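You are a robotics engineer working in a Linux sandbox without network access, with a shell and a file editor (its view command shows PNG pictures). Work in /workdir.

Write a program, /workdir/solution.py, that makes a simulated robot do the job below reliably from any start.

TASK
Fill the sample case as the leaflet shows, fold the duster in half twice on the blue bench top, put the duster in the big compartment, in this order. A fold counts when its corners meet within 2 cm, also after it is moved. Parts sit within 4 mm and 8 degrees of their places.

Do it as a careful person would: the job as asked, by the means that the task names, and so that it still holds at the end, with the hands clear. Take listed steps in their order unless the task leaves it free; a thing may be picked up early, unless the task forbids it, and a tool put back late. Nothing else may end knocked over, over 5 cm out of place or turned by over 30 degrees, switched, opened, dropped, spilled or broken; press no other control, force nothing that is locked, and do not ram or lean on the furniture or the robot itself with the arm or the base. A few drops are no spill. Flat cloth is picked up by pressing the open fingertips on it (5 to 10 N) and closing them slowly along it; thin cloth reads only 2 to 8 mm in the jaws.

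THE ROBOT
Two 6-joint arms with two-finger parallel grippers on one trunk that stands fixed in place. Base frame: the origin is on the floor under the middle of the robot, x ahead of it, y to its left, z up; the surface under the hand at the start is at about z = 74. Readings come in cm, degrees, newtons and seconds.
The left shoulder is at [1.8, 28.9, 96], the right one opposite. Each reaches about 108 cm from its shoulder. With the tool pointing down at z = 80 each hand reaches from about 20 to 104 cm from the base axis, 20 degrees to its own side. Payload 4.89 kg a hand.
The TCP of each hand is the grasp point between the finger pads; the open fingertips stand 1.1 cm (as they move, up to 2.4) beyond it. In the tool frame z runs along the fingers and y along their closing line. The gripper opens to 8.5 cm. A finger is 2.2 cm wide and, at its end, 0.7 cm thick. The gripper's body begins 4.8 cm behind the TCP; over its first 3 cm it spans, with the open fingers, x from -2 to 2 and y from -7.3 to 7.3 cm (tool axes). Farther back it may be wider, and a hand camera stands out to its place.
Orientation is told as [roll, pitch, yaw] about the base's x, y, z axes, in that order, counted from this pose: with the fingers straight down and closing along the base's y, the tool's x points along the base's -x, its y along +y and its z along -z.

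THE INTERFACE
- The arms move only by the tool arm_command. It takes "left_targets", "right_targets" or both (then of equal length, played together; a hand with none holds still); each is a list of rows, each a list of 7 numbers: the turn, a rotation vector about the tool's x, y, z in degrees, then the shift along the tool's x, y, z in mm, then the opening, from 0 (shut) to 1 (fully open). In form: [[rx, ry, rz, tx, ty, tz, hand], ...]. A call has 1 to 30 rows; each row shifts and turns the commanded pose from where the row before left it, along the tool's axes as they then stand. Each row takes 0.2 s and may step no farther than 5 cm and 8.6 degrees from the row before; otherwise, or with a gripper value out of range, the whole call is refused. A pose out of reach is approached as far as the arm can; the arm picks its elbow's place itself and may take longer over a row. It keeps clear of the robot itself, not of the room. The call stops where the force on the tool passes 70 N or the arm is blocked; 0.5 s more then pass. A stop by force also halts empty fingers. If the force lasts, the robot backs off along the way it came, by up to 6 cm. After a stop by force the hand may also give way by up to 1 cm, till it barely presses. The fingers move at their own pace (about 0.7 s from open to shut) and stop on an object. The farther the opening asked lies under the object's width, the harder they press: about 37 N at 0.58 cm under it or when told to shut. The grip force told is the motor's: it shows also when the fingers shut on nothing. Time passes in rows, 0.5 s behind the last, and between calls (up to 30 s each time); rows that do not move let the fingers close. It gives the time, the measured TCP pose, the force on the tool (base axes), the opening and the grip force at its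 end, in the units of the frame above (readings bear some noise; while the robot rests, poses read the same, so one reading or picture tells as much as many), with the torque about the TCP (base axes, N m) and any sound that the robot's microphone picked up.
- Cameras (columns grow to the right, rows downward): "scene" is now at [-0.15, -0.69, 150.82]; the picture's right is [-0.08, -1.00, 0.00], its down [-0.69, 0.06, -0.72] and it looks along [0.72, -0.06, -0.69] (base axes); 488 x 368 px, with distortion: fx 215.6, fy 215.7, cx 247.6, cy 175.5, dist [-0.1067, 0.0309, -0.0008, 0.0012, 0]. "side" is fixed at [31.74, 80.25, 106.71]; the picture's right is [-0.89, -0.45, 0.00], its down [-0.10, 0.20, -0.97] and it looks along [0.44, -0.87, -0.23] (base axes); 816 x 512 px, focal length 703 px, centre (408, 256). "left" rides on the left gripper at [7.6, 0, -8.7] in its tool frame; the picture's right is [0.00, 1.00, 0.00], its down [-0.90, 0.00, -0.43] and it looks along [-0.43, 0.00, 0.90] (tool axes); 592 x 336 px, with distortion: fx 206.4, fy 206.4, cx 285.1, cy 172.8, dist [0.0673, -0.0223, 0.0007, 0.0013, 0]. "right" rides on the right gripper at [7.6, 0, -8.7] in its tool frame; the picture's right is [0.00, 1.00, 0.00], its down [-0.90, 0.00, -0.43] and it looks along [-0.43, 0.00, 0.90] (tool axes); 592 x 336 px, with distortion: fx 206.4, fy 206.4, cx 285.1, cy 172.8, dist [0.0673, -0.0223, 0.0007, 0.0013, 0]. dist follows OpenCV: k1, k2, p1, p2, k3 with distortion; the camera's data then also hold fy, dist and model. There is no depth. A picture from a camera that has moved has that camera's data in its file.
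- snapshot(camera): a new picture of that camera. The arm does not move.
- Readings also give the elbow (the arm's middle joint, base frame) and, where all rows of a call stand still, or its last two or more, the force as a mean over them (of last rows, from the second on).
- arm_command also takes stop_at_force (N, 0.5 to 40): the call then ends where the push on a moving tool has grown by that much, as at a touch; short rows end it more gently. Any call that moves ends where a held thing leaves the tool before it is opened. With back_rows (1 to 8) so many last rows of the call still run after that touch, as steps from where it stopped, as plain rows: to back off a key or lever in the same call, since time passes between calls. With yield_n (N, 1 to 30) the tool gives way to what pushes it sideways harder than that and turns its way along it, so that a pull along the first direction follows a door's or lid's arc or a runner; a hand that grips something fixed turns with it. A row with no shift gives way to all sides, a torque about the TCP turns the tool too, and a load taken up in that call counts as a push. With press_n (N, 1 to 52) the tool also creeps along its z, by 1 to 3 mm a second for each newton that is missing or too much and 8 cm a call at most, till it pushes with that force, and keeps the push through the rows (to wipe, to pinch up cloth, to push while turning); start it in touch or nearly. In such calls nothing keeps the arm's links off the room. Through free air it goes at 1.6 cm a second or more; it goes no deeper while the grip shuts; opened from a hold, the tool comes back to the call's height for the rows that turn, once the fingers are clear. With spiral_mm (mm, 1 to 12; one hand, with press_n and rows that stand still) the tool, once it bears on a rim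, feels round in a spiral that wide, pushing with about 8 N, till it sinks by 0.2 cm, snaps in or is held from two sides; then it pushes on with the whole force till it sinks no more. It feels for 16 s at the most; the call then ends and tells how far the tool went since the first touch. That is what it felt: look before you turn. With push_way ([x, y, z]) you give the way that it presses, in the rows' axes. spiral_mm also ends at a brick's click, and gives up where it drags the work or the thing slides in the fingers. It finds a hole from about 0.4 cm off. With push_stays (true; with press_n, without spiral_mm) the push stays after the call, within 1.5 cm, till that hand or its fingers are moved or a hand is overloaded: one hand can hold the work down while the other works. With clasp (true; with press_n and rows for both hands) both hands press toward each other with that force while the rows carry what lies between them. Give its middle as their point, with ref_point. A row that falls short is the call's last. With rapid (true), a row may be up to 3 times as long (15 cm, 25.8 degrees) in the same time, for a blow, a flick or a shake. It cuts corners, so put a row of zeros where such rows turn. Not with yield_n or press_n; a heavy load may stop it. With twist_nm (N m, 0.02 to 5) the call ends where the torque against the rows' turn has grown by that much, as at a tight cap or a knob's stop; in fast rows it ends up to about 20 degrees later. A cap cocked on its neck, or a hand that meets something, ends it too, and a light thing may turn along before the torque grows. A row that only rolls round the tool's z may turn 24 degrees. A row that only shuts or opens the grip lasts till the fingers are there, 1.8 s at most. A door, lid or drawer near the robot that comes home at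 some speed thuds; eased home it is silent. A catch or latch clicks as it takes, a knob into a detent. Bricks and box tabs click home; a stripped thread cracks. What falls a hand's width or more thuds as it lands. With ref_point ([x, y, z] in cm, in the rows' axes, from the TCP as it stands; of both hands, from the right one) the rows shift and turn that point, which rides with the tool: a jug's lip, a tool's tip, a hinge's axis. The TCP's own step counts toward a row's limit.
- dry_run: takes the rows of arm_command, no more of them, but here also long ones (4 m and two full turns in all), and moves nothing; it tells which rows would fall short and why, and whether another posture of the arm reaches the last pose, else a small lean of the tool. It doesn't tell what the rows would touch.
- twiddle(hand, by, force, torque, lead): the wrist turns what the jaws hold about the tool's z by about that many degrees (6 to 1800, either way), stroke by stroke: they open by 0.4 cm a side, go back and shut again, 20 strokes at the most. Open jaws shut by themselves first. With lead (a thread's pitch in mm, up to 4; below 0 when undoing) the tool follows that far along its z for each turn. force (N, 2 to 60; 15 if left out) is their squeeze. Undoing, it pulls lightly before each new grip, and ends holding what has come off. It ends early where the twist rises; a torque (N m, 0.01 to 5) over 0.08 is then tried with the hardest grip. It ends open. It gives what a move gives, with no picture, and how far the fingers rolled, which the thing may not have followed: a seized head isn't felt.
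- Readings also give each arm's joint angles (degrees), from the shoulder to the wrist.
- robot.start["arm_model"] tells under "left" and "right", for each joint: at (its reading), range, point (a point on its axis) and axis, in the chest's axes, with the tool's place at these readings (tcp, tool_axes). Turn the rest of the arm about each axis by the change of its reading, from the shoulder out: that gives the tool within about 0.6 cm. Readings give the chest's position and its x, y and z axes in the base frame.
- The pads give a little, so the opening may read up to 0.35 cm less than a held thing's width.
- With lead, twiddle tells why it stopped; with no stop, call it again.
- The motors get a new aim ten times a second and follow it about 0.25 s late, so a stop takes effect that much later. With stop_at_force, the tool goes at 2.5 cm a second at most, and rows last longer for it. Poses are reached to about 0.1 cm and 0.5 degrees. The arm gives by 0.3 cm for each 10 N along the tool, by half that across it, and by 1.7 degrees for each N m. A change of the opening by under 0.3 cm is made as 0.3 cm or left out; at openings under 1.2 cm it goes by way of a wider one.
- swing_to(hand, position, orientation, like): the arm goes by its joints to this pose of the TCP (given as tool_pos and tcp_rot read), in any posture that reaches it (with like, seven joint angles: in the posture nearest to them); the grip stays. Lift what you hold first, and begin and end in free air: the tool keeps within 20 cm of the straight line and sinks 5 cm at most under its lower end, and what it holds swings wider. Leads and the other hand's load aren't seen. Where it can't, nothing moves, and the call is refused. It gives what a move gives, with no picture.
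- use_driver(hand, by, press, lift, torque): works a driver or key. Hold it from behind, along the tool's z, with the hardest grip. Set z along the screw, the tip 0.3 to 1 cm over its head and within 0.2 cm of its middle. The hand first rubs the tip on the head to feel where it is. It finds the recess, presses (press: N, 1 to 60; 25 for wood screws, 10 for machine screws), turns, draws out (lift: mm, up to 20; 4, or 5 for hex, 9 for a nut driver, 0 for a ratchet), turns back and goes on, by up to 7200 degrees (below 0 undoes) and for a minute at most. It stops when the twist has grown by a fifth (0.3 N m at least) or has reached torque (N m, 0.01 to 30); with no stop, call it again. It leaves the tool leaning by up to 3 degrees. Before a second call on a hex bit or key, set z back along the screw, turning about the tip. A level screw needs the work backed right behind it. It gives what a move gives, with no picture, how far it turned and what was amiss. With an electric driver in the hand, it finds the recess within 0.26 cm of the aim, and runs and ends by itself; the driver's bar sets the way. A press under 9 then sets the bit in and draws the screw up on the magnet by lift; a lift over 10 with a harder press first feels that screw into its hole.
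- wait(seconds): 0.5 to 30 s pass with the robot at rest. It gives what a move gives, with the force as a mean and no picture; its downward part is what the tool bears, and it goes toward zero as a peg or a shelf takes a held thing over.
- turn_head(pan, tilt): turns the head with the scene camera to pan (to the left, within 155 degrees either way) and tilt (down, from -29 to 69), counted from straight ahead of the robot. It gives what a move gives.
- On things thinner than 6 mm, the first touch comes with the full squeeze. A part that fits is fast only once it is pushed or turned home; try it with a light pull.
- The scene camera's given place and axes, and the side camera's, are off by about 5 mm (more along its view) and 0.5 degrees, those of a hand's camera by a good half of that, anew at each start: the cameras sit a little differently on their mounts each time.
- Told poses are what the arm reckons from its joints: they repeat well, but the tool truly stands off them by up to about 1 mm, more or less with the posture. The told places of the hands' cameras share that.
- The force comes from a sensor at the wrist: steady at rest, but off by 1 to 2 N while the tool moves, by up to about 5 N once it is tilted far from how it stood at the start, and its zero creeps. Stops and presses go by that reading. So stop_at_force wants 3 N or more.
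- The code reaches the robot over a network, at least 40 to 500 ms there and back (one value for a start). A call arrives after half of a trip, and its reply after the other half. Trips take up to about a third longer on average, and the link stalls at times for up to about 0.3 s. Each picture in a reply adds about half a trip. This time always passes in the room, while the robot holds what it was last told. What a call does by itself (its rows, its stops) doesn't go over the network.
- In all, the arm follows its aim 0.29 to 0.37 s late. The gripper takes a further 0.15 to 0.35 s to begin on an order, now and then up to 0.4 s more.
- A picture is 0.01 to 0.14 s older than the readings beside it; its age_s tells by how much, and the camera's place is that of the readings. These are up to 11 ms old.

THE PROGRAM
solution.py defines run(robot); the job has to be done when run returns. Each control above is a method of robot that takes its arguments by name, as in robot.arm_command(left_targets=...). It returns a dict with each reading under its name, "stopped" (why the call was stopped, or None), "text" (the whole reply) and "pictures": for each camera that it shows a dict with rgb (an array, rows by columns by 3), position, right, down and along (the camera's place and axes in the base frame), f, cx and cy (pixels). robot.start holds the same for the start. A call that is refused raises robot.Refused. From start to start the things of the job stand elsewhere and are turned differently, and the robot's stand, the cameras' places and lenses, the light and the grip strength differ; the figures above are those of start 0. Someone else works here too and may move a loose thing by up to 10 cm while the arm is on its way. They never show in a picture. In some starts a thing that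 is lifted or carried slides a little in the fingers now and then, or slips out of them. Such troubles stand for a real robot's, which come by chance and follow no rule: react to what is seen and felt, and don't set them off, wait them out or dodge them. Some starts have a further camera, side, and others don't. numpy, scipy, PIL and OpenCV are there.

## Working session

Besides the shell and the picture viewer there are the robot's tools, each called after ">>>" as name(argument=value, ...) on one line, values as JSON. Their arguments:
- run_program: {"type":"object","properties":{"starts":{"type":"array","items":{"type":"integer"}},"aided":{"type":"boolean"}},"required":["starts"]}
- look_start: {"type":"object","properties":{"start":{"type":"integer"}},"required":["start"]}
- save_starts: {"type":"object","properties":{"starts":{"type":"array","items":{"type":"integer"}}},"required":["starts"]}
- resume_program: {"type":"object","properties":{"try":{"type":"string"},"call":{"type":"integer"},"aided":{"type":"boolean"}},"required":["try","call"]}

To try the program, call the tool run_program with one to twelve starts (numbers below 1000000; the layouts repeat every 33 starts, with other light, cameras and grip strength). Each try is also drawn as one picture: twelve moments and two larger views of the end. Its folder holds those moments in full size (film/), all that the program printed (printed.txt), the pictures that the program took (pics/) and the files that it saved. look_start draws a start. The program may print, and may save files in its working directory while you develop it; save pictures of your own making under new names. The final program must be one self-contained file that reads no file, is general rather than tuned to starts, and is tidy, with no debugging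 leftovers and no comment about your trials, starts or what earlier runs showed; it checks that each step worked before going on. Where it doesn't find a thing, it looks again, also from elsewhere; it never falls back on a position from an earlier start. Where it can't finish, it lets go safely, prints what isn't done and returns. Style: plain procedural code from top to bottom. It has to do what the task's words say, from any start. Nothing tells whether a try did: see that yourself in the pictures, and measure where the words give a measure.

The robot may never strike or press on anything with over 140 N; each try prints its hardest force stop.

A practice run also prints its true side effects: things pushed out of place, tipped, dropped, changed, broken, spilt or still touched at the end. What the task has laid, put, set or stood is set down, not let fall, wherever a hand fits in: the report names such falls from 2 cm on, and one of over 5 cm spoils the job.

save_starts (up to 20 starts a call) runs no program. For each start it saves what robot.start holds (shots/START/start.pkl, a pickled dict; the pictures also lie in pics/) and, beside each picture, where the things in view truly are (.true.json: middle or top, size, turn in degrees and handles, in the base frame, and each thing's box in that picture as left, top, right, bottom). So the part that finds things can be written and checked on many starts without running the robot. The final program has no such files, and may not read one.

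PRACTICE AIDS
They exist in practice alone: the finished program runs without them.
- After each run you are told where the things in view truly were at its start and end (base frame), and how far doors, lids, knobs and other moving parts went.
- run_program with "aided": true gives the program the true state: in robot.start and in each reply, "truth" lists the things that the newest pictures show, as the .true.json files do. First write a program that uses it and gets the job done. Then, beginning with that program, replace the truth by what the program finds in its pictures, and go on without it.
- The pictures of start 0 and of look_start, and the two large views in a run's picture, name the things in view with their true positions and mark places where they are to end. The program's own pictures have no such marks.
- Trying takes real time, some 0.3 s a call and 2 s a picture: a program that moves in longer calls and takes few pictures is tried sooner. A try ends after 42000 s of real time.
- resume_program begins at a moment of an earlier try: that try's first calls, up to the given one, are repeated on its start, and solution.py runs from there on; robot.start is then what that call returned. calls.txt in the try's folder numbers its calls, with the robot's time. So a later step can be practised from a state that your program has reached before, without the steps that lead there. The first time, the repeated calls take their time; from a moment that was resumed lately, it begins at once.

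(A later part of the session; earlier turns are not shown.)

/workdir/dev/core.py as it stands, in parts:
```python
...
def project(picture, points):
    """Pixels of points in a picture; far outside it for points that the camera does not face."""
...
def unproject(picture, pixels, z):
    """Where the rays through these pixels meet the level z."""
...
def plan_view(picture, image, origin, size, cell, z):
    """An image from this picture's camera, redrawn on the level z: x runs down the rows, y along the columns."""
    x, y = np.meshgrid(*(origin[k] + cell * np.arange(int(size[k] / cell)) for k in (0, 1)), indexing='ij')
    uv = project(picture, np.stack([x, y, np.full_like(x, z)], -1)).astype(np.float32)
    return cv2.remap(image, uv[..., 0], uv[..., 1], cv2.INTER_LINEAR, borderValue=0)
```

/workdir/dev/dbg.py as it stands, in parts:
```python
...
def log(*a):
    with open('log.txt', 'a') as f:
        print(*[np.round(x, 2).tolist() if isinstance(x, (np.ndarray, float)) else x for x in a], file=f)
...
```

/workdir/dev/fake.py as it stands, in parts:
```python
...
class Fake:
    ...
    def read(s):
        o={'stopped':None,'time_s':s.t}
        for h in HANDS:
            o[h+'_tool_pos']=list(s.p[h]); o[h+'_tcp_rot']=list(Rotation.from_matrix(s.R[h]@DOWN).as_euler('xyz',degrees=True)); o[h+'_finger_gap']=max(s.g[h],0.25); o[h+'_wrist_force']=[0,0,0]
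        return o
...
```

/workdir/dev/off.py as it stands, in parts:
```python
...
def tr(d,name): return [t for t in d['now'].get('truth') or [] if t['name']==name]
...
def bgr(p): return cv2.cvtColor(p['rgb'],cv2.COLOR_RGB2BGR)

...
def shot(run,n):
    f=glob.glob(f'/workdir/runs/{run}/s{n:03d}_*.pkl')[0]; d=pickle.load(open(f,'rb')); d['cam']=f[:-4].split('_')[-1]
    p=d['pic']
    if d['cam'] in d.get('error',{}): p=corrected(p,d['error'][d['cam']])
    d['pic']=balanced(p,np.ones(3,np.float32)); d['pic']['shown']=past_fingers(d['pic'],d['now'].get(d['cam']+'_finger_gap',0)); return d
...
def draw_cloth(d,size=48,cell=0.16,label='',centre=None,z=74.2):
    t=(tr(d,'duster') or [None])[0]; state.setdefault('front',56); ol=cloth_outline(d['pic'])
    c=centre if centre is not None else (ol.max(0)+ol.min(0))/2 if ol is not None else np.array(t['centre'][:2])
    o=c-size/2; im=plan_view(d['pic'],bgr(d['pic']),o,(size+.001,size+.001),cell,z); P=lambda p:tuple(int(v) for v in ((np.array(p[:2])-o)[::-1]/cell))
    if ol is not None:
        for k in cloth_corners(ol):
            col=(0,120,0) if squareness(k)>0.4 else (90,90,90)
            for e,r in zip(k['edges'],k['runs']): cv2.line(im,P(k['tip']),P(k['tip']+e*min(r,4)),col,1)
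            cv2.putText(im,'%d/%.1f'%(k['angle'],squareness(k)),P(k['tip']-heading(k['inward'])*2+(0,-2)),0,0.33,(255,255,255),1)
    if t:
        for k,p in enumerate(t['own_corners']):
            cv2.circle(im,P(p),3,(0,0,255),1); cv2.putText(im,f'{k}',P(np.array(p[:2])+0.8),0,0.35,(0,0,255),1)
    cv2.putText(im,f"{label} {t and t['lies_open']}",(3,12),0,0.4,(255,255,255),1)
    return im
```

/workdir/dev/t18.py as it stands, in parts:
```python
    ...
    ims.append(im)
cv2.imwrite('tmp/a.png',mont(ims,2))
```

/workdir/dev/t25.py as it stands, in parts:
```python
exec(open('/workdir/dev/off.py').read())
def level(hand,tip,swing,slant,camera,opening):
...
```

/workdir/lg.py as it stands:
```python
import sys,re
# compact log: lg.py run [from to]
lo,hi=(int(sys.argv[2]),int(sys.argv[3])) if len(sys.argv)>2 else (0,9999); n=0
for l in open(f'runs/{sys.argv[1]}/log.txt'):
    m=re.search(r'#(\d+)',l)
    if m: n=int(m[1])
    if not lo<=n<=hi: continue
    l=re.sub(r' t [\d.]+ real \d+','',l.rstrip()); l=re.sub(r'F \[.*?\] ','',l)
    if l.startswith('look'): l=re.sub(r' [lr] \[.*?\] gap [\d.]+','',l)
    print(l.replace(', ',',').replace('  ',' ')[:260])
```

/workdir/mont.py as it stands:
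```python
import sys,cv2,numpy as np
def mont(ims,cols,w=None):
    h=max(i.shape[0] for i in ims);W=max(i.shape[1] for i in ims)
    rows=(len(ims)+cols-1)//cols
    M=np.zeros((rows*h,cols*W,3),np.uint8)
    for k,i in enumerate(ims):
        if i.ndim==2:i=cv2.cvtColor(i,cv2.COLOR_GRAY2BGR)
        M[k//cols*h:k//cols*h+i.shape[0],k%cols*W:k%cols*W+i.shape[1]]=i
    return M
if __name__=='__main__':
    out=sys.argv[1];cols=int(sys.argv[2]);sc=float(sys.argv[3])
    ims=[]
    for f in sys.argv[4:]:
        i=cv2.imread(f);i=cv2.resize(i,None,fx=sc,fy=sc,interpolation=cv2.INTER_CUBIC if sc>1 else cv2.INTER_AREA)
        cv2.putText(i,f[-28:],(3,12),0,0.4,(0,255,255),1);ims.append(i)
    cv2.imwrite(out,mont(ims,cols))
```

```bash
cd /workdir && cat > dev/t26.py <<'EOF'
import re,sys,glob,numpy as np,ast
def corners(l):
    m=re.search(r'\((\[\[.*?\]\])',l); return np.array(ast.literal_eval(m[1]))
rows=[]
for f in sorted(glob.glob('runs/%s_start*/log.txt'%sys.argv[1])):
    L=open(f).read().split('\n'); front=None; folds=0
    for i,l in enumerate(L):
        if l.startswith('zone'): front=round(float(l.split()[3]))
        if l.startswith('== attempt'): folds=int(l.split()[3])
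        if l.startswith('taken'): T=corners(l)
        if l.startswith('   insets'):
            ins=ast.literal_eval(l[l.index('['):l.index(']')+1])
            B=corners(L[i-2]); below=L[i-1]; R=corners(L[i+3]); H=corners(L[i+1])
            held=[j for j in range(4) if B[j,2]>79]; low=[j for j in range(4) if j not in held]
            out=[]
            for j in sorted(held,key=lambda j:-B[j,1]):
                k=min(low,key=lambda k:abs(B[k,1]-B[j,1])) if not folds else low[np.argmin([min(np.linalg.norm(R[j]-R[q]),9) for q in low])]
                out.append('in %.1f err %s lowmoved %.1f'%(front-T[j,0]-0.6,np.round((R[j]-R[k])[:2],1),R[k,0]-B[k,0]))
            print(f.split('/')[1][4:],folds,ins,' | '.join(out), 'low',np.round(B[low,0]-front,1))
EOF
python3 dev/t26.py 017 | sort -k2,2 -s; python3 lg.py 017_start16 192 215 | cut -c1-220
```

```text
start10 0 [1.89, 1.94] in 0.1 err [1.7 0.6] lowmoved -0.2 | in 0.9 err [1.7 0.6] lowmoved -1.0 low [2.1 1.9]
start17 0 [2.81, 3.63] in 1.5 err [0.  0.6] lowmoved 0.0 | in 1.1 err [0.6 0.1] lowmoved -0.2 low [3.9 2.9]
start18 0 [2.79, 3.36] in 1.0 err [ 0.4 -0.4] lowmoved 0.0 | in 1.8 err [0.  0.3] lowmoved -0.2 low [3.  3.8]
start2 0 [3.18, 3.32] in 1.5 err [0.4 0. ] lowmoved -0.5 | in 1.8 err [-0.3 -0.2] lowmoved -0.3 low [3.4 3.7]
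start20 0 [3.31, 2.93] in 1.5 err [ 0.2 -0.4] lowmoved -0.2 | in 1.4 err [-0.1 -0.3] lowmoved -0.2 low [3.6 3.3]
start25 0 [3.87, 4.16] in 1.7 err [-0.1  0.4] lowmoved -0.3 | in 1.5 err [0.3 0.2] lowmoved 0.0 low [4.2 4.3]
start4 0 [3.46, 3.64] in 1.7 err [-0.2  0.1] lowmoved -0.2 | in 1.3 err [0.2 0.3] lowmoved 0.0 low [3.8 3.7]
start6 0 [3.37, 2.71] in 2.2 err [-0.5 -0.6] lowmoved -0.1 | in 1.1 err [0.5 0.5] lowmoved -0.1 low [2.8 3.5]
start7 0 [3.93, 2.78] in 2.1 err [-0.5 -1.1] lowmoved -0.2 | in 1.2 err [ 0.9 -0.1] lowmoved -0.7 low [2.9 4.5]
start8 0 [2.93, 2.72] in 1.8 err [-0.2 -0.2] lowmoved -0.1 | in 0.9 err [1. 0.] lowmoved -0.4 low [2.9 3.2]
start9 0 [3.98, 3.54] in 1.8 err [-0.2  0.1] lowmoved -0.5 | in 1.5 err [0.2 0.3] lowmoved -0.2 low [3.7 4.3]
start10 1 [3.07, 2.6] in 2.5 err [-0.2  0.6] lowmoved -2.3 | in 2.0 err [ 1.1 -0.4] lowmoved -2.3 low [3.3 2.4]
start17 1 [2.64, 3.59] in 1.4 err [ 0.4 -0.3] lowmoved 0.0 | in 1.9 err [-0.4 -0.4] lowmoved 0.0 low [4.  4.9]
start18 1 [2.86, 3.26] in 1.7 err [0.3 0.2] lowmoved -0.6 | in 1.9 err [-0.2  0. ] lowmoved -0.6 low [3.9 3.7]
start2 1 [3.49, 4.29] in 2.1 err [0.7 0.1] lowmoved -1.0 | in 1.0 err [ 1.2 -0.1] lowmoved -1.0 low [4.7 4.8]
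start20 1 [3.25, 2.14] in 2.7 err [0.2 0. ] lowmoved -0.7 | in 2.3 err [ 0.1 -0.2] lowmoved -0.7 low [3.6 3.9]
start25 1 [2.58, 3.13] in 1.0 err [0.3 1. ] lowmoved -0.1 | in 2.2 err [-0.3  0.9] lowmoved -0.1 low [3.4 4. ]
start4 1 [2.59, 3.46] in 1.4 err [ 0.2 -0.1] lowmoved 0.0 | in 1.9 err [ 0.  -0.4] lowmoved 0.0 low [4.6 4. ]
start6 1 [2.68, 3.21] in 1.2 err [-0.2 -0.7] lowmoved 0.1 | in 1.5 err [ 0.1 -0.9] lowmoved 0.1 low [3.  2.7]
start8 1 [3.38, 2.47] in 2.4 err [-0.7 -0.9] lowmoved 0.0 | in 2.1 err [-0.4 -1.5] lowmoved 0.0 low [3.8 4.2]
start9 1 [2.63, 3.18] in 1.3 err [0.2 0.5] lowmoved 0.0 | in 1.6 err [0.2 0.3] lowmoved 0.0 low [3.5 3.9]
look #192 ([[55.8,-1.8,73.5],[56.5,27.5,73.5],[80.2,26.6,75.1],[77.9,1.1,76.0]],0.88,76.8)
  edge [56.03,12.97,-1.63] 29.25
  overhangs [1.73,2.21]
scooped #194 l [57.7,25.8,77.9,-101.7,56.8,-23.9] gap 6.51 r [57.7,-0.1,77.9,101.5,57.2,23.7] gap 6.51 ([[56.0,-1.8,75.3],[56.4,27.4,74.9],[80.2,26.6,75.1],[77.9,1.1,76.0]],0.88,76.8)
taken #195 l [55.6,25.9,75.6,-101.9,57.3,-24.0] gap 0.21 r [55.6,-0.3,75.6,101.6,57.6,23.9] gap 0.21 ([[55.8,-1.8,75.4],[56.2,27.1,75.2],[80.0,26.8,75.1],[77.7,1.1,76.0]],0.88,76.8)
brought #197 l [52.0,26.2,106.5,-89.8,0.3,-19.9] gap 0.21 r [52.0,-0.3,106.6,90.3,0.1,20.2] gap 0.21 ([[52.0,-1.8,106.3],[52.0,27.3,105.8],[50.8,26.9,76.0],[48.9,-1.3,78.1]],0.12,106.3)
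brought #198 l [82.0,25.9,87.2,-90.3,-0.1,-20.0] gap 0.21 r [82.0,-0.4,87.1,90.0,0.0,20.1] gap 0.21 ([[81.9,-1.8,86.9],[82.0,27.0,86.4],[61.0,27.1,74.9],[62.6,-0.7,76.1]],0.72,86.9)
brought #199 l [68.8,26.1,85.7,-92.9,17.2,-20.6] gap 0.21 r [68.9,-0.2,85.8,93.0,17.0,20.3] gap 0.21 ([[68.9,-1.7,85.5],[69.0,27.2,85.1],[61.0,27.1,74.9],[62.6,-0.7,76.1]],0.52,85.5)
below #201 ([[68.9,-1.7,85.5],[69.0,27.2,85.0],[61.0,27.1,74.9],[62.6,-0.7,76.1]],0.52,85.5)
  below ([61.1,27.0],94,1.0) None
brought #203 l [52.0,26.1,106.4,-90.0,0.3,-19.7] gap 0.21 r [51.9,-0.3,106.4,90.2,0.3,19.9] gap 0.21 ([[51.9,-1.8,106.2],[52.0,27.2,105.7],[50.6,27.0,75.9],[51.1,-1.5,77.5]],0.09,106.2)
brought #204 l [82.1,26.0,87.2,-90.1,-0.0,-20.1] gap 0.21 r [82.0,-0.3,87.2,90.2,-0.3,19.9] gap 0.21 ([[82.0,-1.8,86.9],[82.0,27.2,86.5],[60.9,27.3,74.8],[62.4,-0.8,76.1]],0.74,86.9)
brought #205 l [68.9,26.1,85.6,-93.2,17.0,-20.7] gap 0.21 r [68.8,-0.3,85.7,92.9,17.4,20.2] gap 0.21 ([[68.9,-1.7,85.4],[69.1,27.3,85.0],[60.9,27.3,74.8],[62.4,-0.8,76.1]],0.51,85.4)
below #207 ([[68.9,-1.7,85.4],[69.1,27.3,85.0],[60.9,27.3,74.8],[62.4,-0.8,76.1]],0.51,85.4)
  below ([61.0,27.1],94,1.0) None
== fold 0 False
brought #208 l [75.0,26.1,82.3,-89.8,0.3,-19.7] gap 0.21 r [75.1,-0.2,82.3,90.4,0.1,20.0] gap 0.21 ([[75.1,-1.7,82.0],[75.0,27.3,81.6],[62.0,27.0,74.7],[64.4,-1.0,76.1]],0.51,82.0)
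released #211 l [75.0,28.8,87.4,-89.9,0.4,-19.7] gap 4.56 r [75.0,-2.9,87.3,90.3,0.1,20.0] gap 4.53 ([[72.9,-1.7,75.5],[73.7,27.4,75.5],[62.0,27.0,74.7],[64.4,-1.0,76.1]],0.51,76.1)
look #215 ([[72.9,-1.7,75.5],[73.7,27.4,75.5],[62.0,27.0,74.7],[64.4,-1.0,76.1]],0.51,76.1)
== attempt 5 0
== box 0 [69.9,12.64,91.64] [30.37,14.73] 0.96
```

```bash
cd /workdir && cat > dev/t27.py <<'EOF'
exec(open('/workdir/dev/off.py').read())
ims=[]
for r,n in [a.split(':') for a in sys.argv[1:]]:
    d=shot(r if '_' in r else '017_start'+r,int(n)); t=tr(d,'duster')[0]; c=np.array(t['centre'][:2]); size=34 if t['lies_open']>0.35 else 22; cell=size/440
    o=c-size/2; im=plan_view(d['pic'],bgr(d['pic']),o,(size+.001,size+.001),cell,74.6)
    for k,p in enumerate(t['own_corners']):
        q=unproject(d['pic'],project(d['pic'],np.array(p)),74.6)[0]
        cv2.circle(im,tuple(int(v) for v in ((q-o)[::-1]/cell)),2,(0,0,255),-1)
    cv2.putText(im,r+':'+n,(3,14),0,0.5,(255,255,255),1); ims.append(im[:440,:440])
while len(ims)%4: ims.append(ims[0]*0)
cv2.imwrite('tmp/a.png',np.vstack([np.hstack(ims[k:k+4]) for k in range(0,len(ims),4)]))
EOF
python3 dev/t27.py 10:93 10:117 10:135 7:93 6:121 6:139 17:167 20:148
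```

```text
Traceback (most recent call last):
  File "/workdir/dev/t27.py", line 4, in <module>
    d=shot(r if '_' in r else '017_start'+r,int(n)); t=tr(d,'duster')[0]; c=np.array(t['centre'][:2]); size=34 if t['lies_open']>0.35 else 22; cell=size/440
  File "<string>", line 28, in shot
IndexError: list index out of range
```

```bash
cd /workdir && ls runs/017_start10/ | tr '\n' ' '; python3 dev/t27.py 10:89 10:117 10:135 7:93 6:121 6:139 17:167 20:148
```

```text
calls.txt film film.png log.txt pics printed.txt s003_right.pkl s006_left.pkl s008_left.pkl s010_left.pkl s013_right.pkl s015_right.pkl s017_right.pkl s020_left.pkl s022_scene.pkl s023_scene.pkl s025_left.pkl s032_scene.pkl s034_scene.pkl s036_scene.pkl s038_scene.pkl s039_scene.pkl s046_scene.pkl s050_scene.pkl s057_scene.pkl s059_scene.pkl s066_left.pkl s068_left.pkl s073_left.pkl s081_left.pkl s082_right.pkl s089_left.pkl s091_left.pkl s096_left.pkl s101_left.pkl s109_left.pkl s110_right.pkl s117_left.pkl s119_left.pkl s124_left.pkl s135_right.pkl solution.py 
```

View /workdir/tmp/a.png

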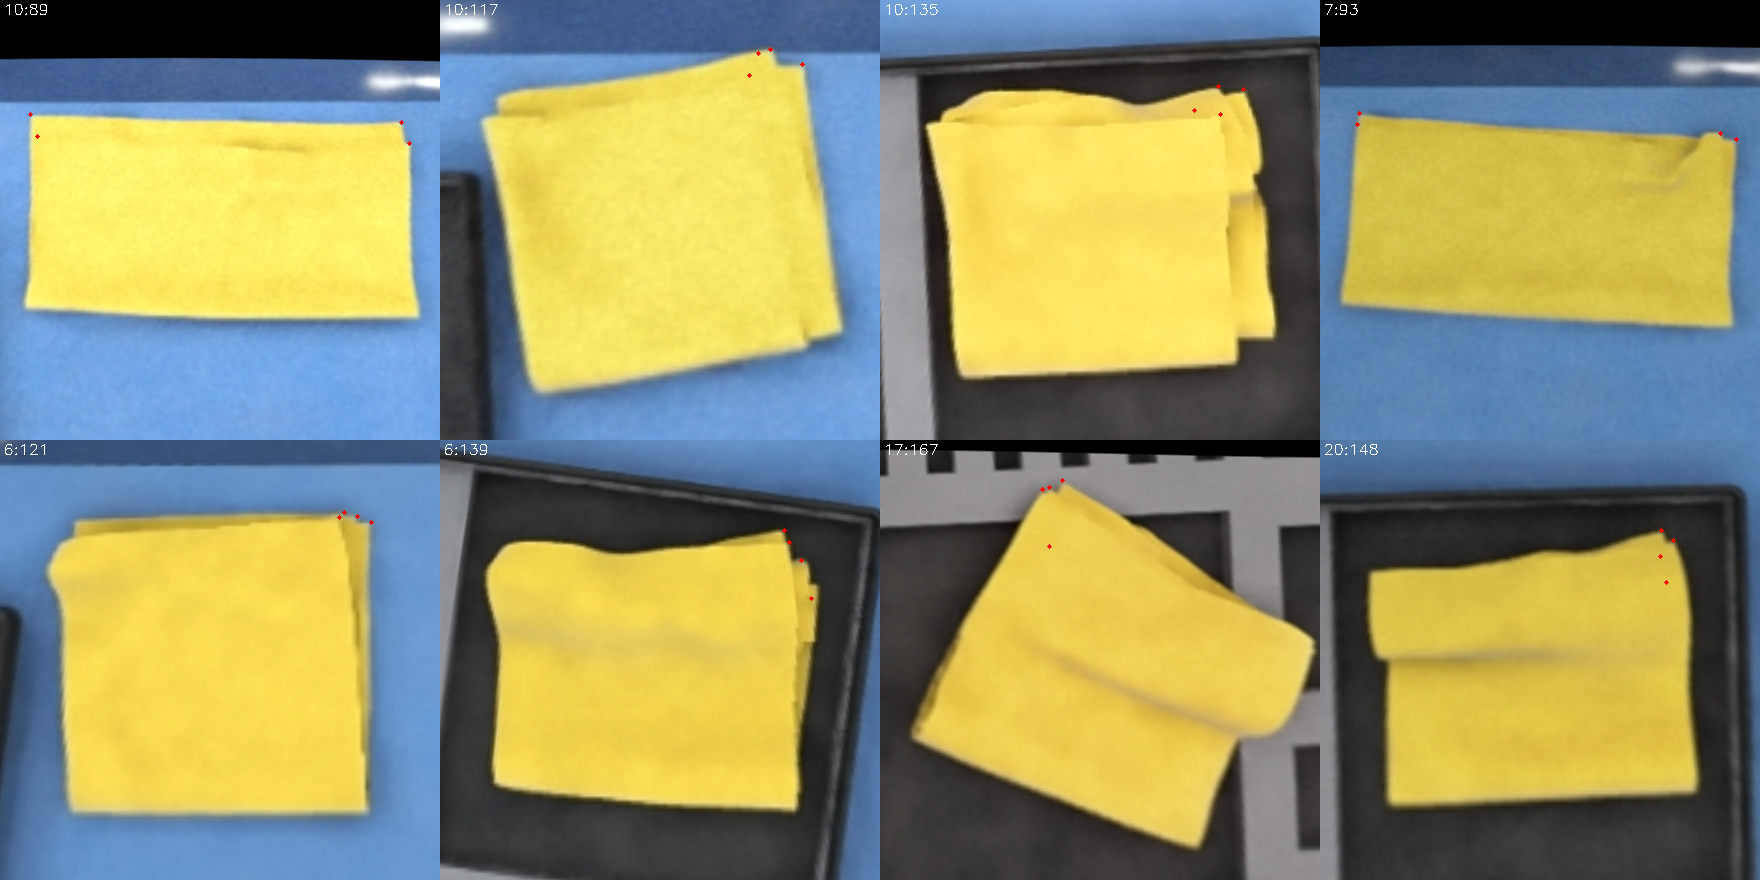

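```bash
cd /workdir && cat > dev/t28.py <<'EOF'
import re,sys,glob,numpy as np,ast
np.set_printoptions(precision=1,suppress=True,floatmode='fixed',sign=' ')
def corners(l):
    m=re.search(r'\((\[\[.*?\]\])',l); return np.array(ast.literal_eval(m[1]))
for f in sorted(glob.glob('runs/%s_start*/log.txt'%sys.argv[1])):
    L=open(f).read().split('\n'); front=None; folds=0
    for i,l in enumerate(L):
        if l.startswith('== attempt'): folds=int(l.split()[3])
        if l.startswith('   insets') and L[i+3].startswith('released'):
            B=corners(L[i-2]); H=corners(L[i+1]); O=corners(L[i+2]); R=corners(L[i+3])
            held=sorted([j for j in range(4) if B[j,2]>79],key=lambda j:-B[j,1]); low=sorted([j for j in range(4) if j not in held],key=lambda j:-B[j,1])
            seen=re.findall(r'\(\[(.*?), (.*?)\]',L[i-1]); seen=np.array(seen,float)
            k=np.argmin([np.linalg.norm(s-B[low,:2].mean(0)) for s in seen])
            see=(seen-B[low,:2]).ravel() if not folds else seen[k]-B[low,:2].mean(0)
            print(f.split('/')[1][9:].ljust(2),folds,'see',see,'held-low0',(H[held]-B[low])[:,:2].ravel(),'lowmove',(H[low]-B[low])[:,:2].ravel(),'release',(R[held]-H[held])[:,:2].ravel(),'err',(R[held]-R[low])[:,:2].ravel())
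EOF
python3 dev/t28.py 017 | sort -k2,2 -s
```

```text
2  0 see [ 0.1 -0.1  0.0  0.0] held-low0 [ 0.5 -0.3  0.0  0.0] lowmove [-0.4  0.1 -0.2  0.0] release [-0.6  0.3 -0.6 -0.2] err [ 0.4  0.0 -0.3 -0.2]
4  0 see [ 0.1  0.2  0.2  0.0] held-low0 [ 0.3 -0.3  0.7  0.5] lowmove [-0.1 -0.1  0.0  0.0] release [-0.7  0.3 -0.5 -0.2] err [-0.2  0.1  0.2  0.3]
6  0 see [ 0.2  0.0  0.2  0.2] held-low0 [ 0.0 -1.2  0.8  0.6] lowmove [-0.1  0.0 -0.1  0.0] release [-0.6  0.6 -0.4 -0.1] err [-0.5 -0.6  0.5  0.5]
7  0 see [-0.2 -0.8  0.1 -0.1] held-low0 [-0.3 -1.4  0.7 -0.3] lowmove [-0.1  0.1 -0.7 -0.2] release [-0.4  0.6 -0.5 -0.1] err [-0.5 -1.1  0.9 -0.1]
8  0 see [ 0.1  0.2  0.1 -0.1] held-low0 [ 0.2 -0.6  1.1 -0.1] lowmove [ 0.0  0.0 -0.4 -0.1] release [-0.5  0.5 -0.5 -0.1] err [-0.2 -0.2  1.0  0.0]
9  0 see [ 0.0 -0.2  0.1  0.1] held-low0 [ 0.0 -0.2  0.6  0.4] lowmove [-0.4  0.0 -0.1 -0.1] release [-0.7  0.3 -0.6 -0.2] err [-0.2  0.1  0.2  0.3]
2  1 see [ 0.0 -0.5] held-low0 [ 0.1 -0.5  1.8  0.7] lowmove [-1.0  0.1 -1.0  0.3] release [-0.3 -0.3 -1.6 -0.6] err [ 0.8 -0.7  1.2 -0.1]
4  1 see [-0.3 -0.0] held-low0 [ 1.0  0.2  0.0 -0.1] lowmove [-0.1  0.0 -0.1  0.0] release [-0.8 -0.3 -0.6 -0.2] err [ 0.2 -0.1 -0.5 -0.3]
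6  1 see [ 0.0 -0.1] held-low0 [ 0.9 -0.6  1.0 -0.3] lowmove [ 0.1  0.3  0.0  0.3] release [-1.3 -0.4 -0.8 -0.2] err [-0.5 -1.4  0.1 -0.9]
8  1 see [-0.1  0.0] held-low0 [ 0.1 -1.8  0.0 -2.0] lowmove [ 0.0  0.0  0.0  0.0] release [-0.8  0.9 -0.8  0.5] err [-0.7 -0.9 -0.8 -1.5]
9  1 see [-0.1 -0.1] held-low0 [ 1.1  0.4  0.6  0.1] lowmove [ 0.0  0.0  0.0 -0.1] release [-0.9  0.0 -0.8  0.1] err [ 0.2  0.5 -0.2  0.3]
10 0 see [ 0.2  0.2  0.1  0.1] held-low0 [ 1.8  0.4  1.0  0.4] lowmove [-0.2 -0.2 -0.9 -0.3] release [-0.3  0.1 -0.3 -0.1] err [ 1.7  0.6  1.7  0.6]
17 0 see [ 0.1  0.2  0.1  0.0] held-low0 [ 0.6  0.2  0.9  0.2] lowmove [ 0.0 -0.1 -0.2 -0.1] release [-0.6  0.3 -0.5 -0.2] err [ 0.0  0.6  0.6  0.1]
18 0 see [ 0.2 -0.1  0.1 -0.1] held-low0 [ 0.8 -1.1 -0.1  0.9] lowmove [ 0.0 -0.1 -0.1  0.0] release [-0.4  0.6 -0.1 -0.6] err [ 0.4 -0.4  0.0  0.3]
20 0 see [ 0.1 -0.4 -0.1  0.1] held-low0 [ 0.6 -0.6  0.5  0.1] lowmove [-0.2  0.0 -0.2  0.1] release [-0.6  0.2 -0.8 -0.3] err [ 0.2 -0.4 -0.1 -0.3]
25 0 see [-0.2  0.3  0.3  0.0] held-low0 [ 0.1  0.5  0.8  0.4] lowmove [-0.1  0.1  0.0  0.0] release [-0.5  0.2 -0.5 -0.2] err [-0.1  0.4  0.3  0.2]
10 1 see [ 0.6  1.1] held-low0 [ 0.3 -0.9  1.6 -0.4] lowmove [ 0.1  0.3 -0.2  0.4] release [-3.7 -4.9 -2.8 -4.3] err [-0.8 -1.6  1.1 -0.4]
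17 1 see [-0.4 -0.1] held-low0 [ 1.0  0.2 -0.2  0.0] lowmove [ 0.0  0.0  0.0  0.0] release [-0.6 -0.5 -0.2 -0.4] err [ 0.4 -0.3 -0.4 -0.4]
18 1 see [ 0.0 -0.1] held-low0 [ 0.4  0.6  0.4  0.5] lowmove [-0.5  0.0 -0.5  0.1] release [-0.7 -0.4 -1.0 -0.2] err [ 0.3  0.2 -0.1  0.2]
20 1 see [ 0.0  0.1] held-low0 [ 0.1 -0.7  0.0 -1.2] lowmove [-0.7 -0.1 -0.7  0.0] release [-0.6  0.6 -0.9  1.2] err [ 0.2  0.0 -0.2  0.0]
25 1 see [-0.2 -0.0] held-low0 [ 1.1  0.8 -0.3  1.1] lowmove [ 0.0 -0.4  0.1 -0.3] release [-0.9 -0.2 -0.7 -0.1] err [ 0.3  1.0 -1.1  1.3]
```

```bash
cd /workdir && cat dev/parts.py; cat dev/m1.py
```

```text
# ---------------------------------------------------------------- surveying

def empty_pockets():
    return [name for name in PARTS if name not in state['seated']]


def refit_case(picture, stress=()):
    """Brings the case's place up to date. Returns the picture as it fits the case, or None if the case is not there."""
    case, error, share = fit_case([picture], state['case'], empty_pockets() + list(stress))
    log('   case', case, share, error)
    if share < 0.5 or np.linalg.norm(case[:2] - state['case'][:2]) > 1.5:
        return None
    state['case'] = case
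    return corrected(picture, error)


def survey(hand, y, x=69.0, z=112.0):
    """Looks down on the bench from high up, and notes where the case and the loose parts are."""
    park(OTHER[hand])
    travel(hand, leaning(hand, (x, y), z, 0.0, 8.0), opening=JAWS)
    picture = look(hand)
    if state['case'] is None or refit_case(picture) is None:
        case, score = spot_case(picture)
        case, _, share = fit_case([picture], case, empty_pockets())
        log('   spot case', case, score, share)
        if score > 0.45 and share > 0.6:
            state['case'] = case
    if state['case'] is not None:
        for name in empty_pockets():
            part = spot_part(picture, name)
            if part is not None:
                state['parts'][name] = part
    return picture


def hand_for(y):
    return 'left' if y > 8 else 'right'


def find_case():
    state['case'], last = None, state['case']
    for y in ([] if last is None else [last[1]]) + [-10, 20, -40, 45, 5]:
        survey(hand_for(y), y)
        if state['case'] is not None:
            return True
    state['case'] = last
    return False


def find_part(name):
    for x, dy, z in ((69, -30, 112), (69, 0, 112), (82, -25, 102), (66, -25, 100), (80, 5, 100), (69, -55, 108), (69, 30, 108)):
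        if name not in state['parts']:
            y = state['case'][1] + dy
            survey(hand_for(y), y, x, z)
    return state['parts'].get(name)


def calibrate(hand):
    """Finds how the hand's camera sits on its mount, from three views of the case."""
    park(OTHER[hand])
    target = np.array([min(state['case'][0], 78), np.clip(state['case'][1] * SIDE[hand], -10, 60) * SIDE[hand], BENCH])
    pictures = []
    for yaw, distance in ((-75, 30), (0, 42), (75, 30)):
        q = viewing(hand, target, yaw + bearing(target - shoulder(hand)) / 2, distance)
        if q is not None:
            travel(hand, q, opening=JAWS)
            pictures.append(look(hand))
    if pictures:
        case, error, share = fit_case(pictures, state['case'], empty_pockets(), 0.3)
        log('calibrate', hand, len(pictures), case, error, share)
        if share > 0.7 and abs(error).max() < 1.5:
            state['case'], state['error'][hand] = case, state['error'][hand] + error


# ---------------------------------------------------------------- filling the case
# A hold is the place of a held part in the tool's axes and the tool's pitch against the part.

def hold_of(q, part):
    return axes(q).T @ (part[:3] - q[:3]), heading(q[3]) @ q[4:] - part[4]


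def holding(hold, part):
    """The tool's pose that gives a held part this pose."""
    q = pose(part, part[2], part[3], heading(part[3]) * (hold[1] + part[4]))
    q[:3] -= axes(q) @ hold[0]
    return q


def held_part(hand, hold):
    q = where(hand)
    return np.array([*(q[:3] + axes(q) @ hold[0]), q[3], heading(q[3]) @ q[4:] - hold[1]])


def workable(hand, q):
    """Whether the hand can come down to this pose without its camera coming near the leaflet."""
    camera = q[:3] + axes(q) @ CAMERA
    return camera[0] < max(q[0] + 4.5, 101) and all(reachable(hand, p, 80.2) for p in (q, shifted(q, dz=3), drawn_back(q, 9)))


def grasp_yaws(hand, part, pitch, twist=0, roll=0):
    """The yaws with which the hand can take the part, the one that leaves the wrist most room first."""
    poses = [tips_at(part, part[2], part[3] + twist + flip, 3.0, pitch, roll) for flip in (0, 180)]
    return [q[3] for q in sorted(poses, key=lambda q: abs(posture(hand, q)[4])) if workable(hand, q)]


def hover_shift(pitch):
    """How far beyond its pocket a part has to hover for the camera to see the pocket's near end."""
    return 1.6 if pitch < 15 else 0.0


def insertion(hand, name, pitch):
    """The yaw and the dip with which the hand can put the part in its pocket, or None."""
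    for dip in (DIP, -DIP):
        for yaw in grasp_yaws(hand, seat(name), pitch):
            hover = tips_at(seat(name)[:2] + heading(yaw) * hover_shift(pitch), HOVER + 0.5, yaw, 1.2, pitch)
            entry = tips_at(seat(name), FOAM + 1.0, yaw, 1.2, pitch + dip)
            if pitch + dip < 37 and reachable(hand, hover, 80.2) and reachable(hand, entry, 80.2):
                return yaw, dip
    return None


def take(hand, name, part, yaw, pitch, roll=0, rise=0.15):
    """Looks at the part from close by, feels for the surface beside it and grips it. Returns the hold, or None."""
    width, length, _ = SIZE[name]
    twist = np.radians(abs(wrap(yaw - part[3], 180)))
    across_jaws = length if twist > 1 else width
    opening = min(JAWS, length + 1.2 if twist > 1 else width / np.cos(twist) + 2.2 * np.tan(twist) + 1.6)
    park(OTHER[hand])
    travel(hand, drawn_back(tips_at(part, part[2], yaw, opening, pitch, roll), 9), opening=opening)
    seen = spot_part(look(hand), name)
    log('   seen', seen, 'for', part)
    state['parts'].pop(name, None)
    if seen is None:
        return None
    turn = wrap(seen[3] - part[3], 180)
    if np.linalg.norm(seen[:2] - part[:2]) > 2.0 or abs(turn) > 12:
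        state['parts'][name] = seen
        return None
    q = tips_at(seen, seen[2], yaw + turn, opening, pitch, roll)
    go(hand, drawn_back(q, 3.5))
    go(hand, drawn_back(q, 0.5), stop_at_force=4)
    if where(hand)[2] < q[2] + 0.7:
        go(hand, shifted(q, dz=-1.1), step=0.25, stop_at_force=3.5)
    above = where(hand)[2] - q[2]
    log('   touch', above)
    if above > (0.45 if seen[2] == BENCH else 1.0):
        state['hindered'].add(name)
        go(hand, drawn_back(where(hand), 5))
        return None
    q = shifted(q, dz=above + rise + finger_length(across_jaws) - finger_length(opening))
    go(hand, q)
    jaws([hand], 0.0)
    log('   gap', gap(hand))
    if not across_jaws - 0.35 < gap(hand) < across_jaws + (0.6 if twist < 0.1 else 1.5):
        let_go(hand, opening)
        return None
    return hold_of(where(hand), np.array([*seen[:2], seen[2] + above, q[3], 0.0]))


def let_go(hand, opening):
    jaws([hand], min(opening, JAWS))
    go(hand, shifted(where(hand), dz=3))


def carry(hand, hold, part):
    """Lifts the held part just over the case's rim and brings it to this pose. Returns whether it is still held."""
    width = gap(hand)
    now = held_part(hand, hold)
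    height = CARRY if np.linalg.norm(part[:2] - now[:2]) > 3 else HOVER
    if not go(hand, shifted(where(hand), dz=max(height - now[2], 0))):
        go(hand, shifted(holding(hold, part), dz=height - part[2]), holding(hold, part), step=4.0)
    return gap(hand) > width - 0.5


def set_down(hand, hold, name, part):
    """Lays the held part on the bench in this pose, by touch."""
    if carry(hand, hold, part + [0, 0, HOVER - BENCH, 0, 0]):
        q = holding(hold, part)
        if not go(hand, shifted(q, dz=1.2), stop_at_force=4):
            go(hand, shifted(q, dz=-1.0), step=0.25, stop_at_force=3.5)
        state['parts'][name] = part
    let_go(hand, gap(hand) + 1.6)


def free_spot(near, suits, half=(5.5, 3.6)):
    """A pose for a part on a bare piece of the bench that suits the given test, or None."""
    picture = survey(hand_for(state['case'][1] - 8), state['case'][1] - 8)
    bare = np.uint8((likeness(picture, 'bench') > 0.5) & (picture['light'] > 105)) * picture['shown']
    cloth = np.uint8(likeness(picture, 'yellow') > 0.5)
    cloth = cv2.dilate(cv2.erode(cloth, np.ones((9, 9))), np.ones((35, 35)))
    footprint = np.stack(np.meshgrid(*(np.linspace(-h, h, int(h * 3)) for h in half)), -1)
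    spots = [np.array([x, state['case'][1] + dy, BENCH, yaw, 0.0])
             for x in range(66, 92, 2) for dy in range(-56, 42, 2) for yaw in range(0, 180, 30)]
    for spot in sorted(spots, key=lambda spot: np.linalg.norm(spot[:2] - near[0]) + np.linalg.norm(spot[:2] - near[1]) + spot[0]):
        points = placed(spot[[0, 1, 3]], footprint)
        if points[..., 0].min() > 61.5 and sample(bare, project(picture, raised(points, BENCH))).all():
            ways = np.linspace(near, [spot[:2]] * 2, 30)
            if not sample(cloth, project(picture, raised(ways, BENCH + 2))).any() and suits(spot):
                return spot
    return None


def rough_grasp(name, part):
    """Any way to take the part: the hand, its yaw, pitch and roll. None if there is none."""
    twists = (90, 0) if name in state['hindered'] else (0, 15, -15, 30, -30)
    options = [(twist, pitch, roll) for twist in twists for pitch in range(-35, 36, 5) for roll in (0, 8, -8, 16, -16, 24, -24)]
    for twist, pitch, roll in sorted(options, key=lambda o: twists.index(o[0]) / 2 + abs(o[1]) / 25 + abs(o[2]) / 5):
        for hand in (hand_for(part[1]), OTHER[hand_for(part[1])]):
            for yaw in grasp_yaws(hand, part, pitch, twist, roll):
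                return hand, yaw, pitch, roll
    return None


def relay(name, part, suits, half=(5.5, 3.6)):
    """Brings the part to a bare spot that suits the given test. Returns whether it got there."""
    grasp = rough_grasp(name, part)
    state['hindered'].discard(name)
    if grasp is None:
        return False
    hand, yaw, pitch, roll = grasp
    twist = 90 * round(wrap(yaw - part[3], 180) / 90)
    spot = free_spot([part[:2], seat(name)[:2]], lambda spot: grasp_yaws(hand, spot, pitch, twist) and suits(spot), half)
    log('   relay', grasp, spot)
    hold = None if spot is None else take(hand, name, part, yaw, pitch, roll)
    if hold is None:
        return False
    if roll:
        hold = np.array([0, 0, finger_length(gap(hand)) + 0.5]), pitch
    set_down(hand, hold, name, np.array([*spot[:3], grasp_yaws(hand, spot, pitch, twist)[0], 0.0]))
    if name in state['parts']:
        state['parts'][name] = spot
    return name in state['parts']


def set_upright(name):
    """Rolls a stick that lies on its side back onto its base, holding it by its ends."""
    def rollers(spot):
        return [(hand, yaw) for hand in HANDS[::-1] for yaw in grasp_yaws(hand, spot, 30, 90) if yaw in grasp_yaws(hand, spot, -40, 90)]

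    part = find_part(name)
    if part is None or not relay(name, part, rollers, (7.0, 4.5)):
        return
    hand, yaw = rollers(state['parts'][name])[0]
    for first, last in ((-40, 30), (30, -40)):
        hold = take(hand, name, state['parts'][name], yaw, first)
        if hold is None:
            return
        middle = held_part(hand, hold) + [0, 0, 0.6, 0, 0]
        hold = hold_of(where(hand), middle)
        rolled = middle + [0, 0, 0, 0, last - first]
        go(hand, holding(hold, middle + [0, 0, 1.2, 0, 0]), holding(hold, rolled + [0, 0, 1.2, 0, 0]))
        go(hand, holding(hold, rolled), step=0.25, stop_at_force=3.5)
        let_go(hand, JAWS)
        part = np.array([*middle[:2], BENCH, yaw + 90, 0.0])
        yaws = grasp_yaws(hand, part, 0)
        if not yaws or take(hand, name, part, yaws[0], 0) is None:
            return
        state['parts'][name] = np.array([*where(hand)[:2], BENCH, where(hand)[3], 0.0])
        upright = gap(hand) < ON_ITS_SIDE
        let_go(hand, 3.0)
        if upright:
            return


def dipped(goal, name, dip, inset, z, aside):
    """The part's pose with one end low at the height z, that end lying inset from its place in the pocket."""
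    end = -np.sign(dip) * SIZE[name][1] / 2
    low = np.array([*placed(goal[[0, 1, 3]], (end - np.sign(end) * inset, aside)), z, goal[3], dip])
    return nudged(low, np.array([-end, 0, 0, 0, 0]))


def insert(hand, hold, name, yaw, dip):
    """Dips one end of the held part into its pocket, draws it against the pocket's end and levels it.

    Returns 'in', 'lost', or 'held' if the part has to be laid down and taken anew.
    """
    for aside in (0.0, 0.09, -0.09, 0.0):
        goal = seat(name)
        goal[3] = yaw + wrap(goal[3] - yaw, 180)
        if not carry(hand, hold, nudged(goal, np.array([hover_shift(hold[1]), 0, HOVER - FLOOR, 0, 0]))):
            return 'lost'
        picture = look(hand)
        picture['shown'] *= distance_from(picture, name, held_part(hand, hold)) > 12
        picture = refit_case(picture, [name] * 2)
        if picture is None:
            return 'held'
        part, share = fit_part(picture, name, held_part(hand, hold), (0.5, 0.3, 0.15, 0.3, 2), 9)
        log('   in hand', part_axes(part).T @ (part[:3] - held_part(hand, hold)[:3]), (part - held_part(hand, hold))[3:], share, filled(picture, name, part))
        if share < 0.45 or abs(part[4]) > 10:
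            return 'held'
        hold = hold_of(where(hand), part)
        goal = seat(name)
        goal[3] = yaw + wrap(goal[3] - yaw, 180)

        def aim(tilt, inset, z):
            return holding(hold, dipped(goal, name, tilt, inset, z, aside))

        go(hand, aim(dip, 0.4, FOAM + 1.4), aim(dip, 0.4, FOAM + 0.3))
        log('   entry', within(goal[[0, 1, 3]], where(hand)[:2]) - within(goal[[0, 1, 3]], aim(dip, 0.4, FOAM + 0.3)[:2]))
        stopped = go(hand, aim(dip, 0.4, FOAM - 0.45), step=0.25, stop_at_force=3.5)
        log('   dipped', within(goal[[0, 1, 3]], where(hand)[:2]) - within(goal[[0, 1, 3]], aim(dip, 0.4, FOAM + 0.3)[:2]), state['now'][hand + '_wrist_force'])
        if not stopped:
            go(hand, aim(dip, -0.03, FOAM - 0.45), aim(dip / 2, -0.06, FOAM - 0.4))
            log('   half', state['now'][hand + '_wrist_force'])
            if not go(hand, aim(dip / 4, -0.06, FOAM - 0.4), aim(dip / 100, -0.06, FOAM - 0.3), step=0.2, stop_at_force=6):
                go(hand, aim(dip / 100, -0.03, FLOOR - 0.2), step=0.2, stop_at_force=3.5)
            log('   depth', FOAM - held_part(hand, hold)[2], held_part(hand, hold)[4], state['now'][hand + '_wrist_force'])
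            if held_part(hand, hold)[2] < FOAM - 0.25:
                let_go(hand, SIZE[name][0] + 1.0)
                return 'in'
    return 'held'


def sits_well(hand, name, yaw):
    """Looks at the part's pocket from the side, where a part that is not fully down stands out."""
    views = [viewing(hand, seat(name)[:3], turn, 19, aside) for turn in (yaw, yaw + 180) for aside in (13, -13)]
    for q in sorted((q for q in views if q is not None), key=lambda q: abs(wrap(q[3] - yaw)) + q[0])[:2]:
        travel(hand, q)
        picture = look(hand)
        state['seated'].add(name)
        picture = refit_case(picture)
        state['seated'].discard(name)
        if picture is not None and lies_flat(picture, name):
            return True
    return False


def route(name, part):
    """The hand and its pitch that take the part from this pose straight to its pocket, or None."""
    for pitch in (0, 5, 10, -5, 15, -10, 20, -15, 25, -20, -25, 30):
        for hand in HANDS[::-1]:
            if grasp_yaws(hand, part, pitch) and insertion(hand, name, pitch):
                return hand, pitch
    return None


def put_in(name):
    """One go at bringing a part to its pocket. Returns whether it sits there."""
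    part = find_part(name)
    log(name, part, '#%d' % state.get('n', 0), state['now']['time_s'])
    if part is None:
        return False
    way = route(name, part) if part[2] < BENCH + 0.3 and name not in state['hindered'] else None
    if way is None:
        relay(name, part, lambda spot: route(name, spot))
        return False
    hand, pitch = way
    log('   way', way, insertion(hand, name, pitch))
    rise = 0.55 - 0.004 * abs(pitch) if name in STICKS else 0.7
    hold = take(hand, name, part, grasp_yaws(hand, part, pitch)[0], pitch, rise=rise)
    if hold is None:
        return False
    origin = held_part(hand, hold)
    if name in STICKS and gap(hand) > ON_ITS_SIDE:
        let_go(hand, 3.0)
        state['parts'][name] = origin
        set_upright(name)
        return False
    yaw, dip = insertion(hand, name, pitch)
    outcome = insert(hand, hold, name, yaw, dip)
    log('   outcome', outcome)
    if outcome == 'held':
        set_down(hand, hold, name, origin)
        find_case()
    return outcome == 'in' and sits_well(hand, name, yaw)


def fill_case():
    """Puts the parts in, in the leaflet's order. Returns those that it could not."""
    for _ in range(3):
        for name in empty_pockets():
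            if any(put_in(name) for _ in range(8)):
                state['seated'].add(name)
        picture = refit_case(survey(hand_for(state['case'][1]), state['case'][1], z=104))
        if picture is not None:
            log('final', [round(filled(picture, name, seat(name)), 2) for name in PARTS])
            state['seated'] = {name for name in state['seated'] if filled(picture, name, seat(name)) > 0.3}
        if not empty_pockets():
            break
    return empty_pockets()

def run(robot):
    init(robot)
    find_case()
    for hand in HANDS:
        calibrate(hand)
    log('left over', fill_case(), state['now']['time_s'], int(time.time() - T0))
```

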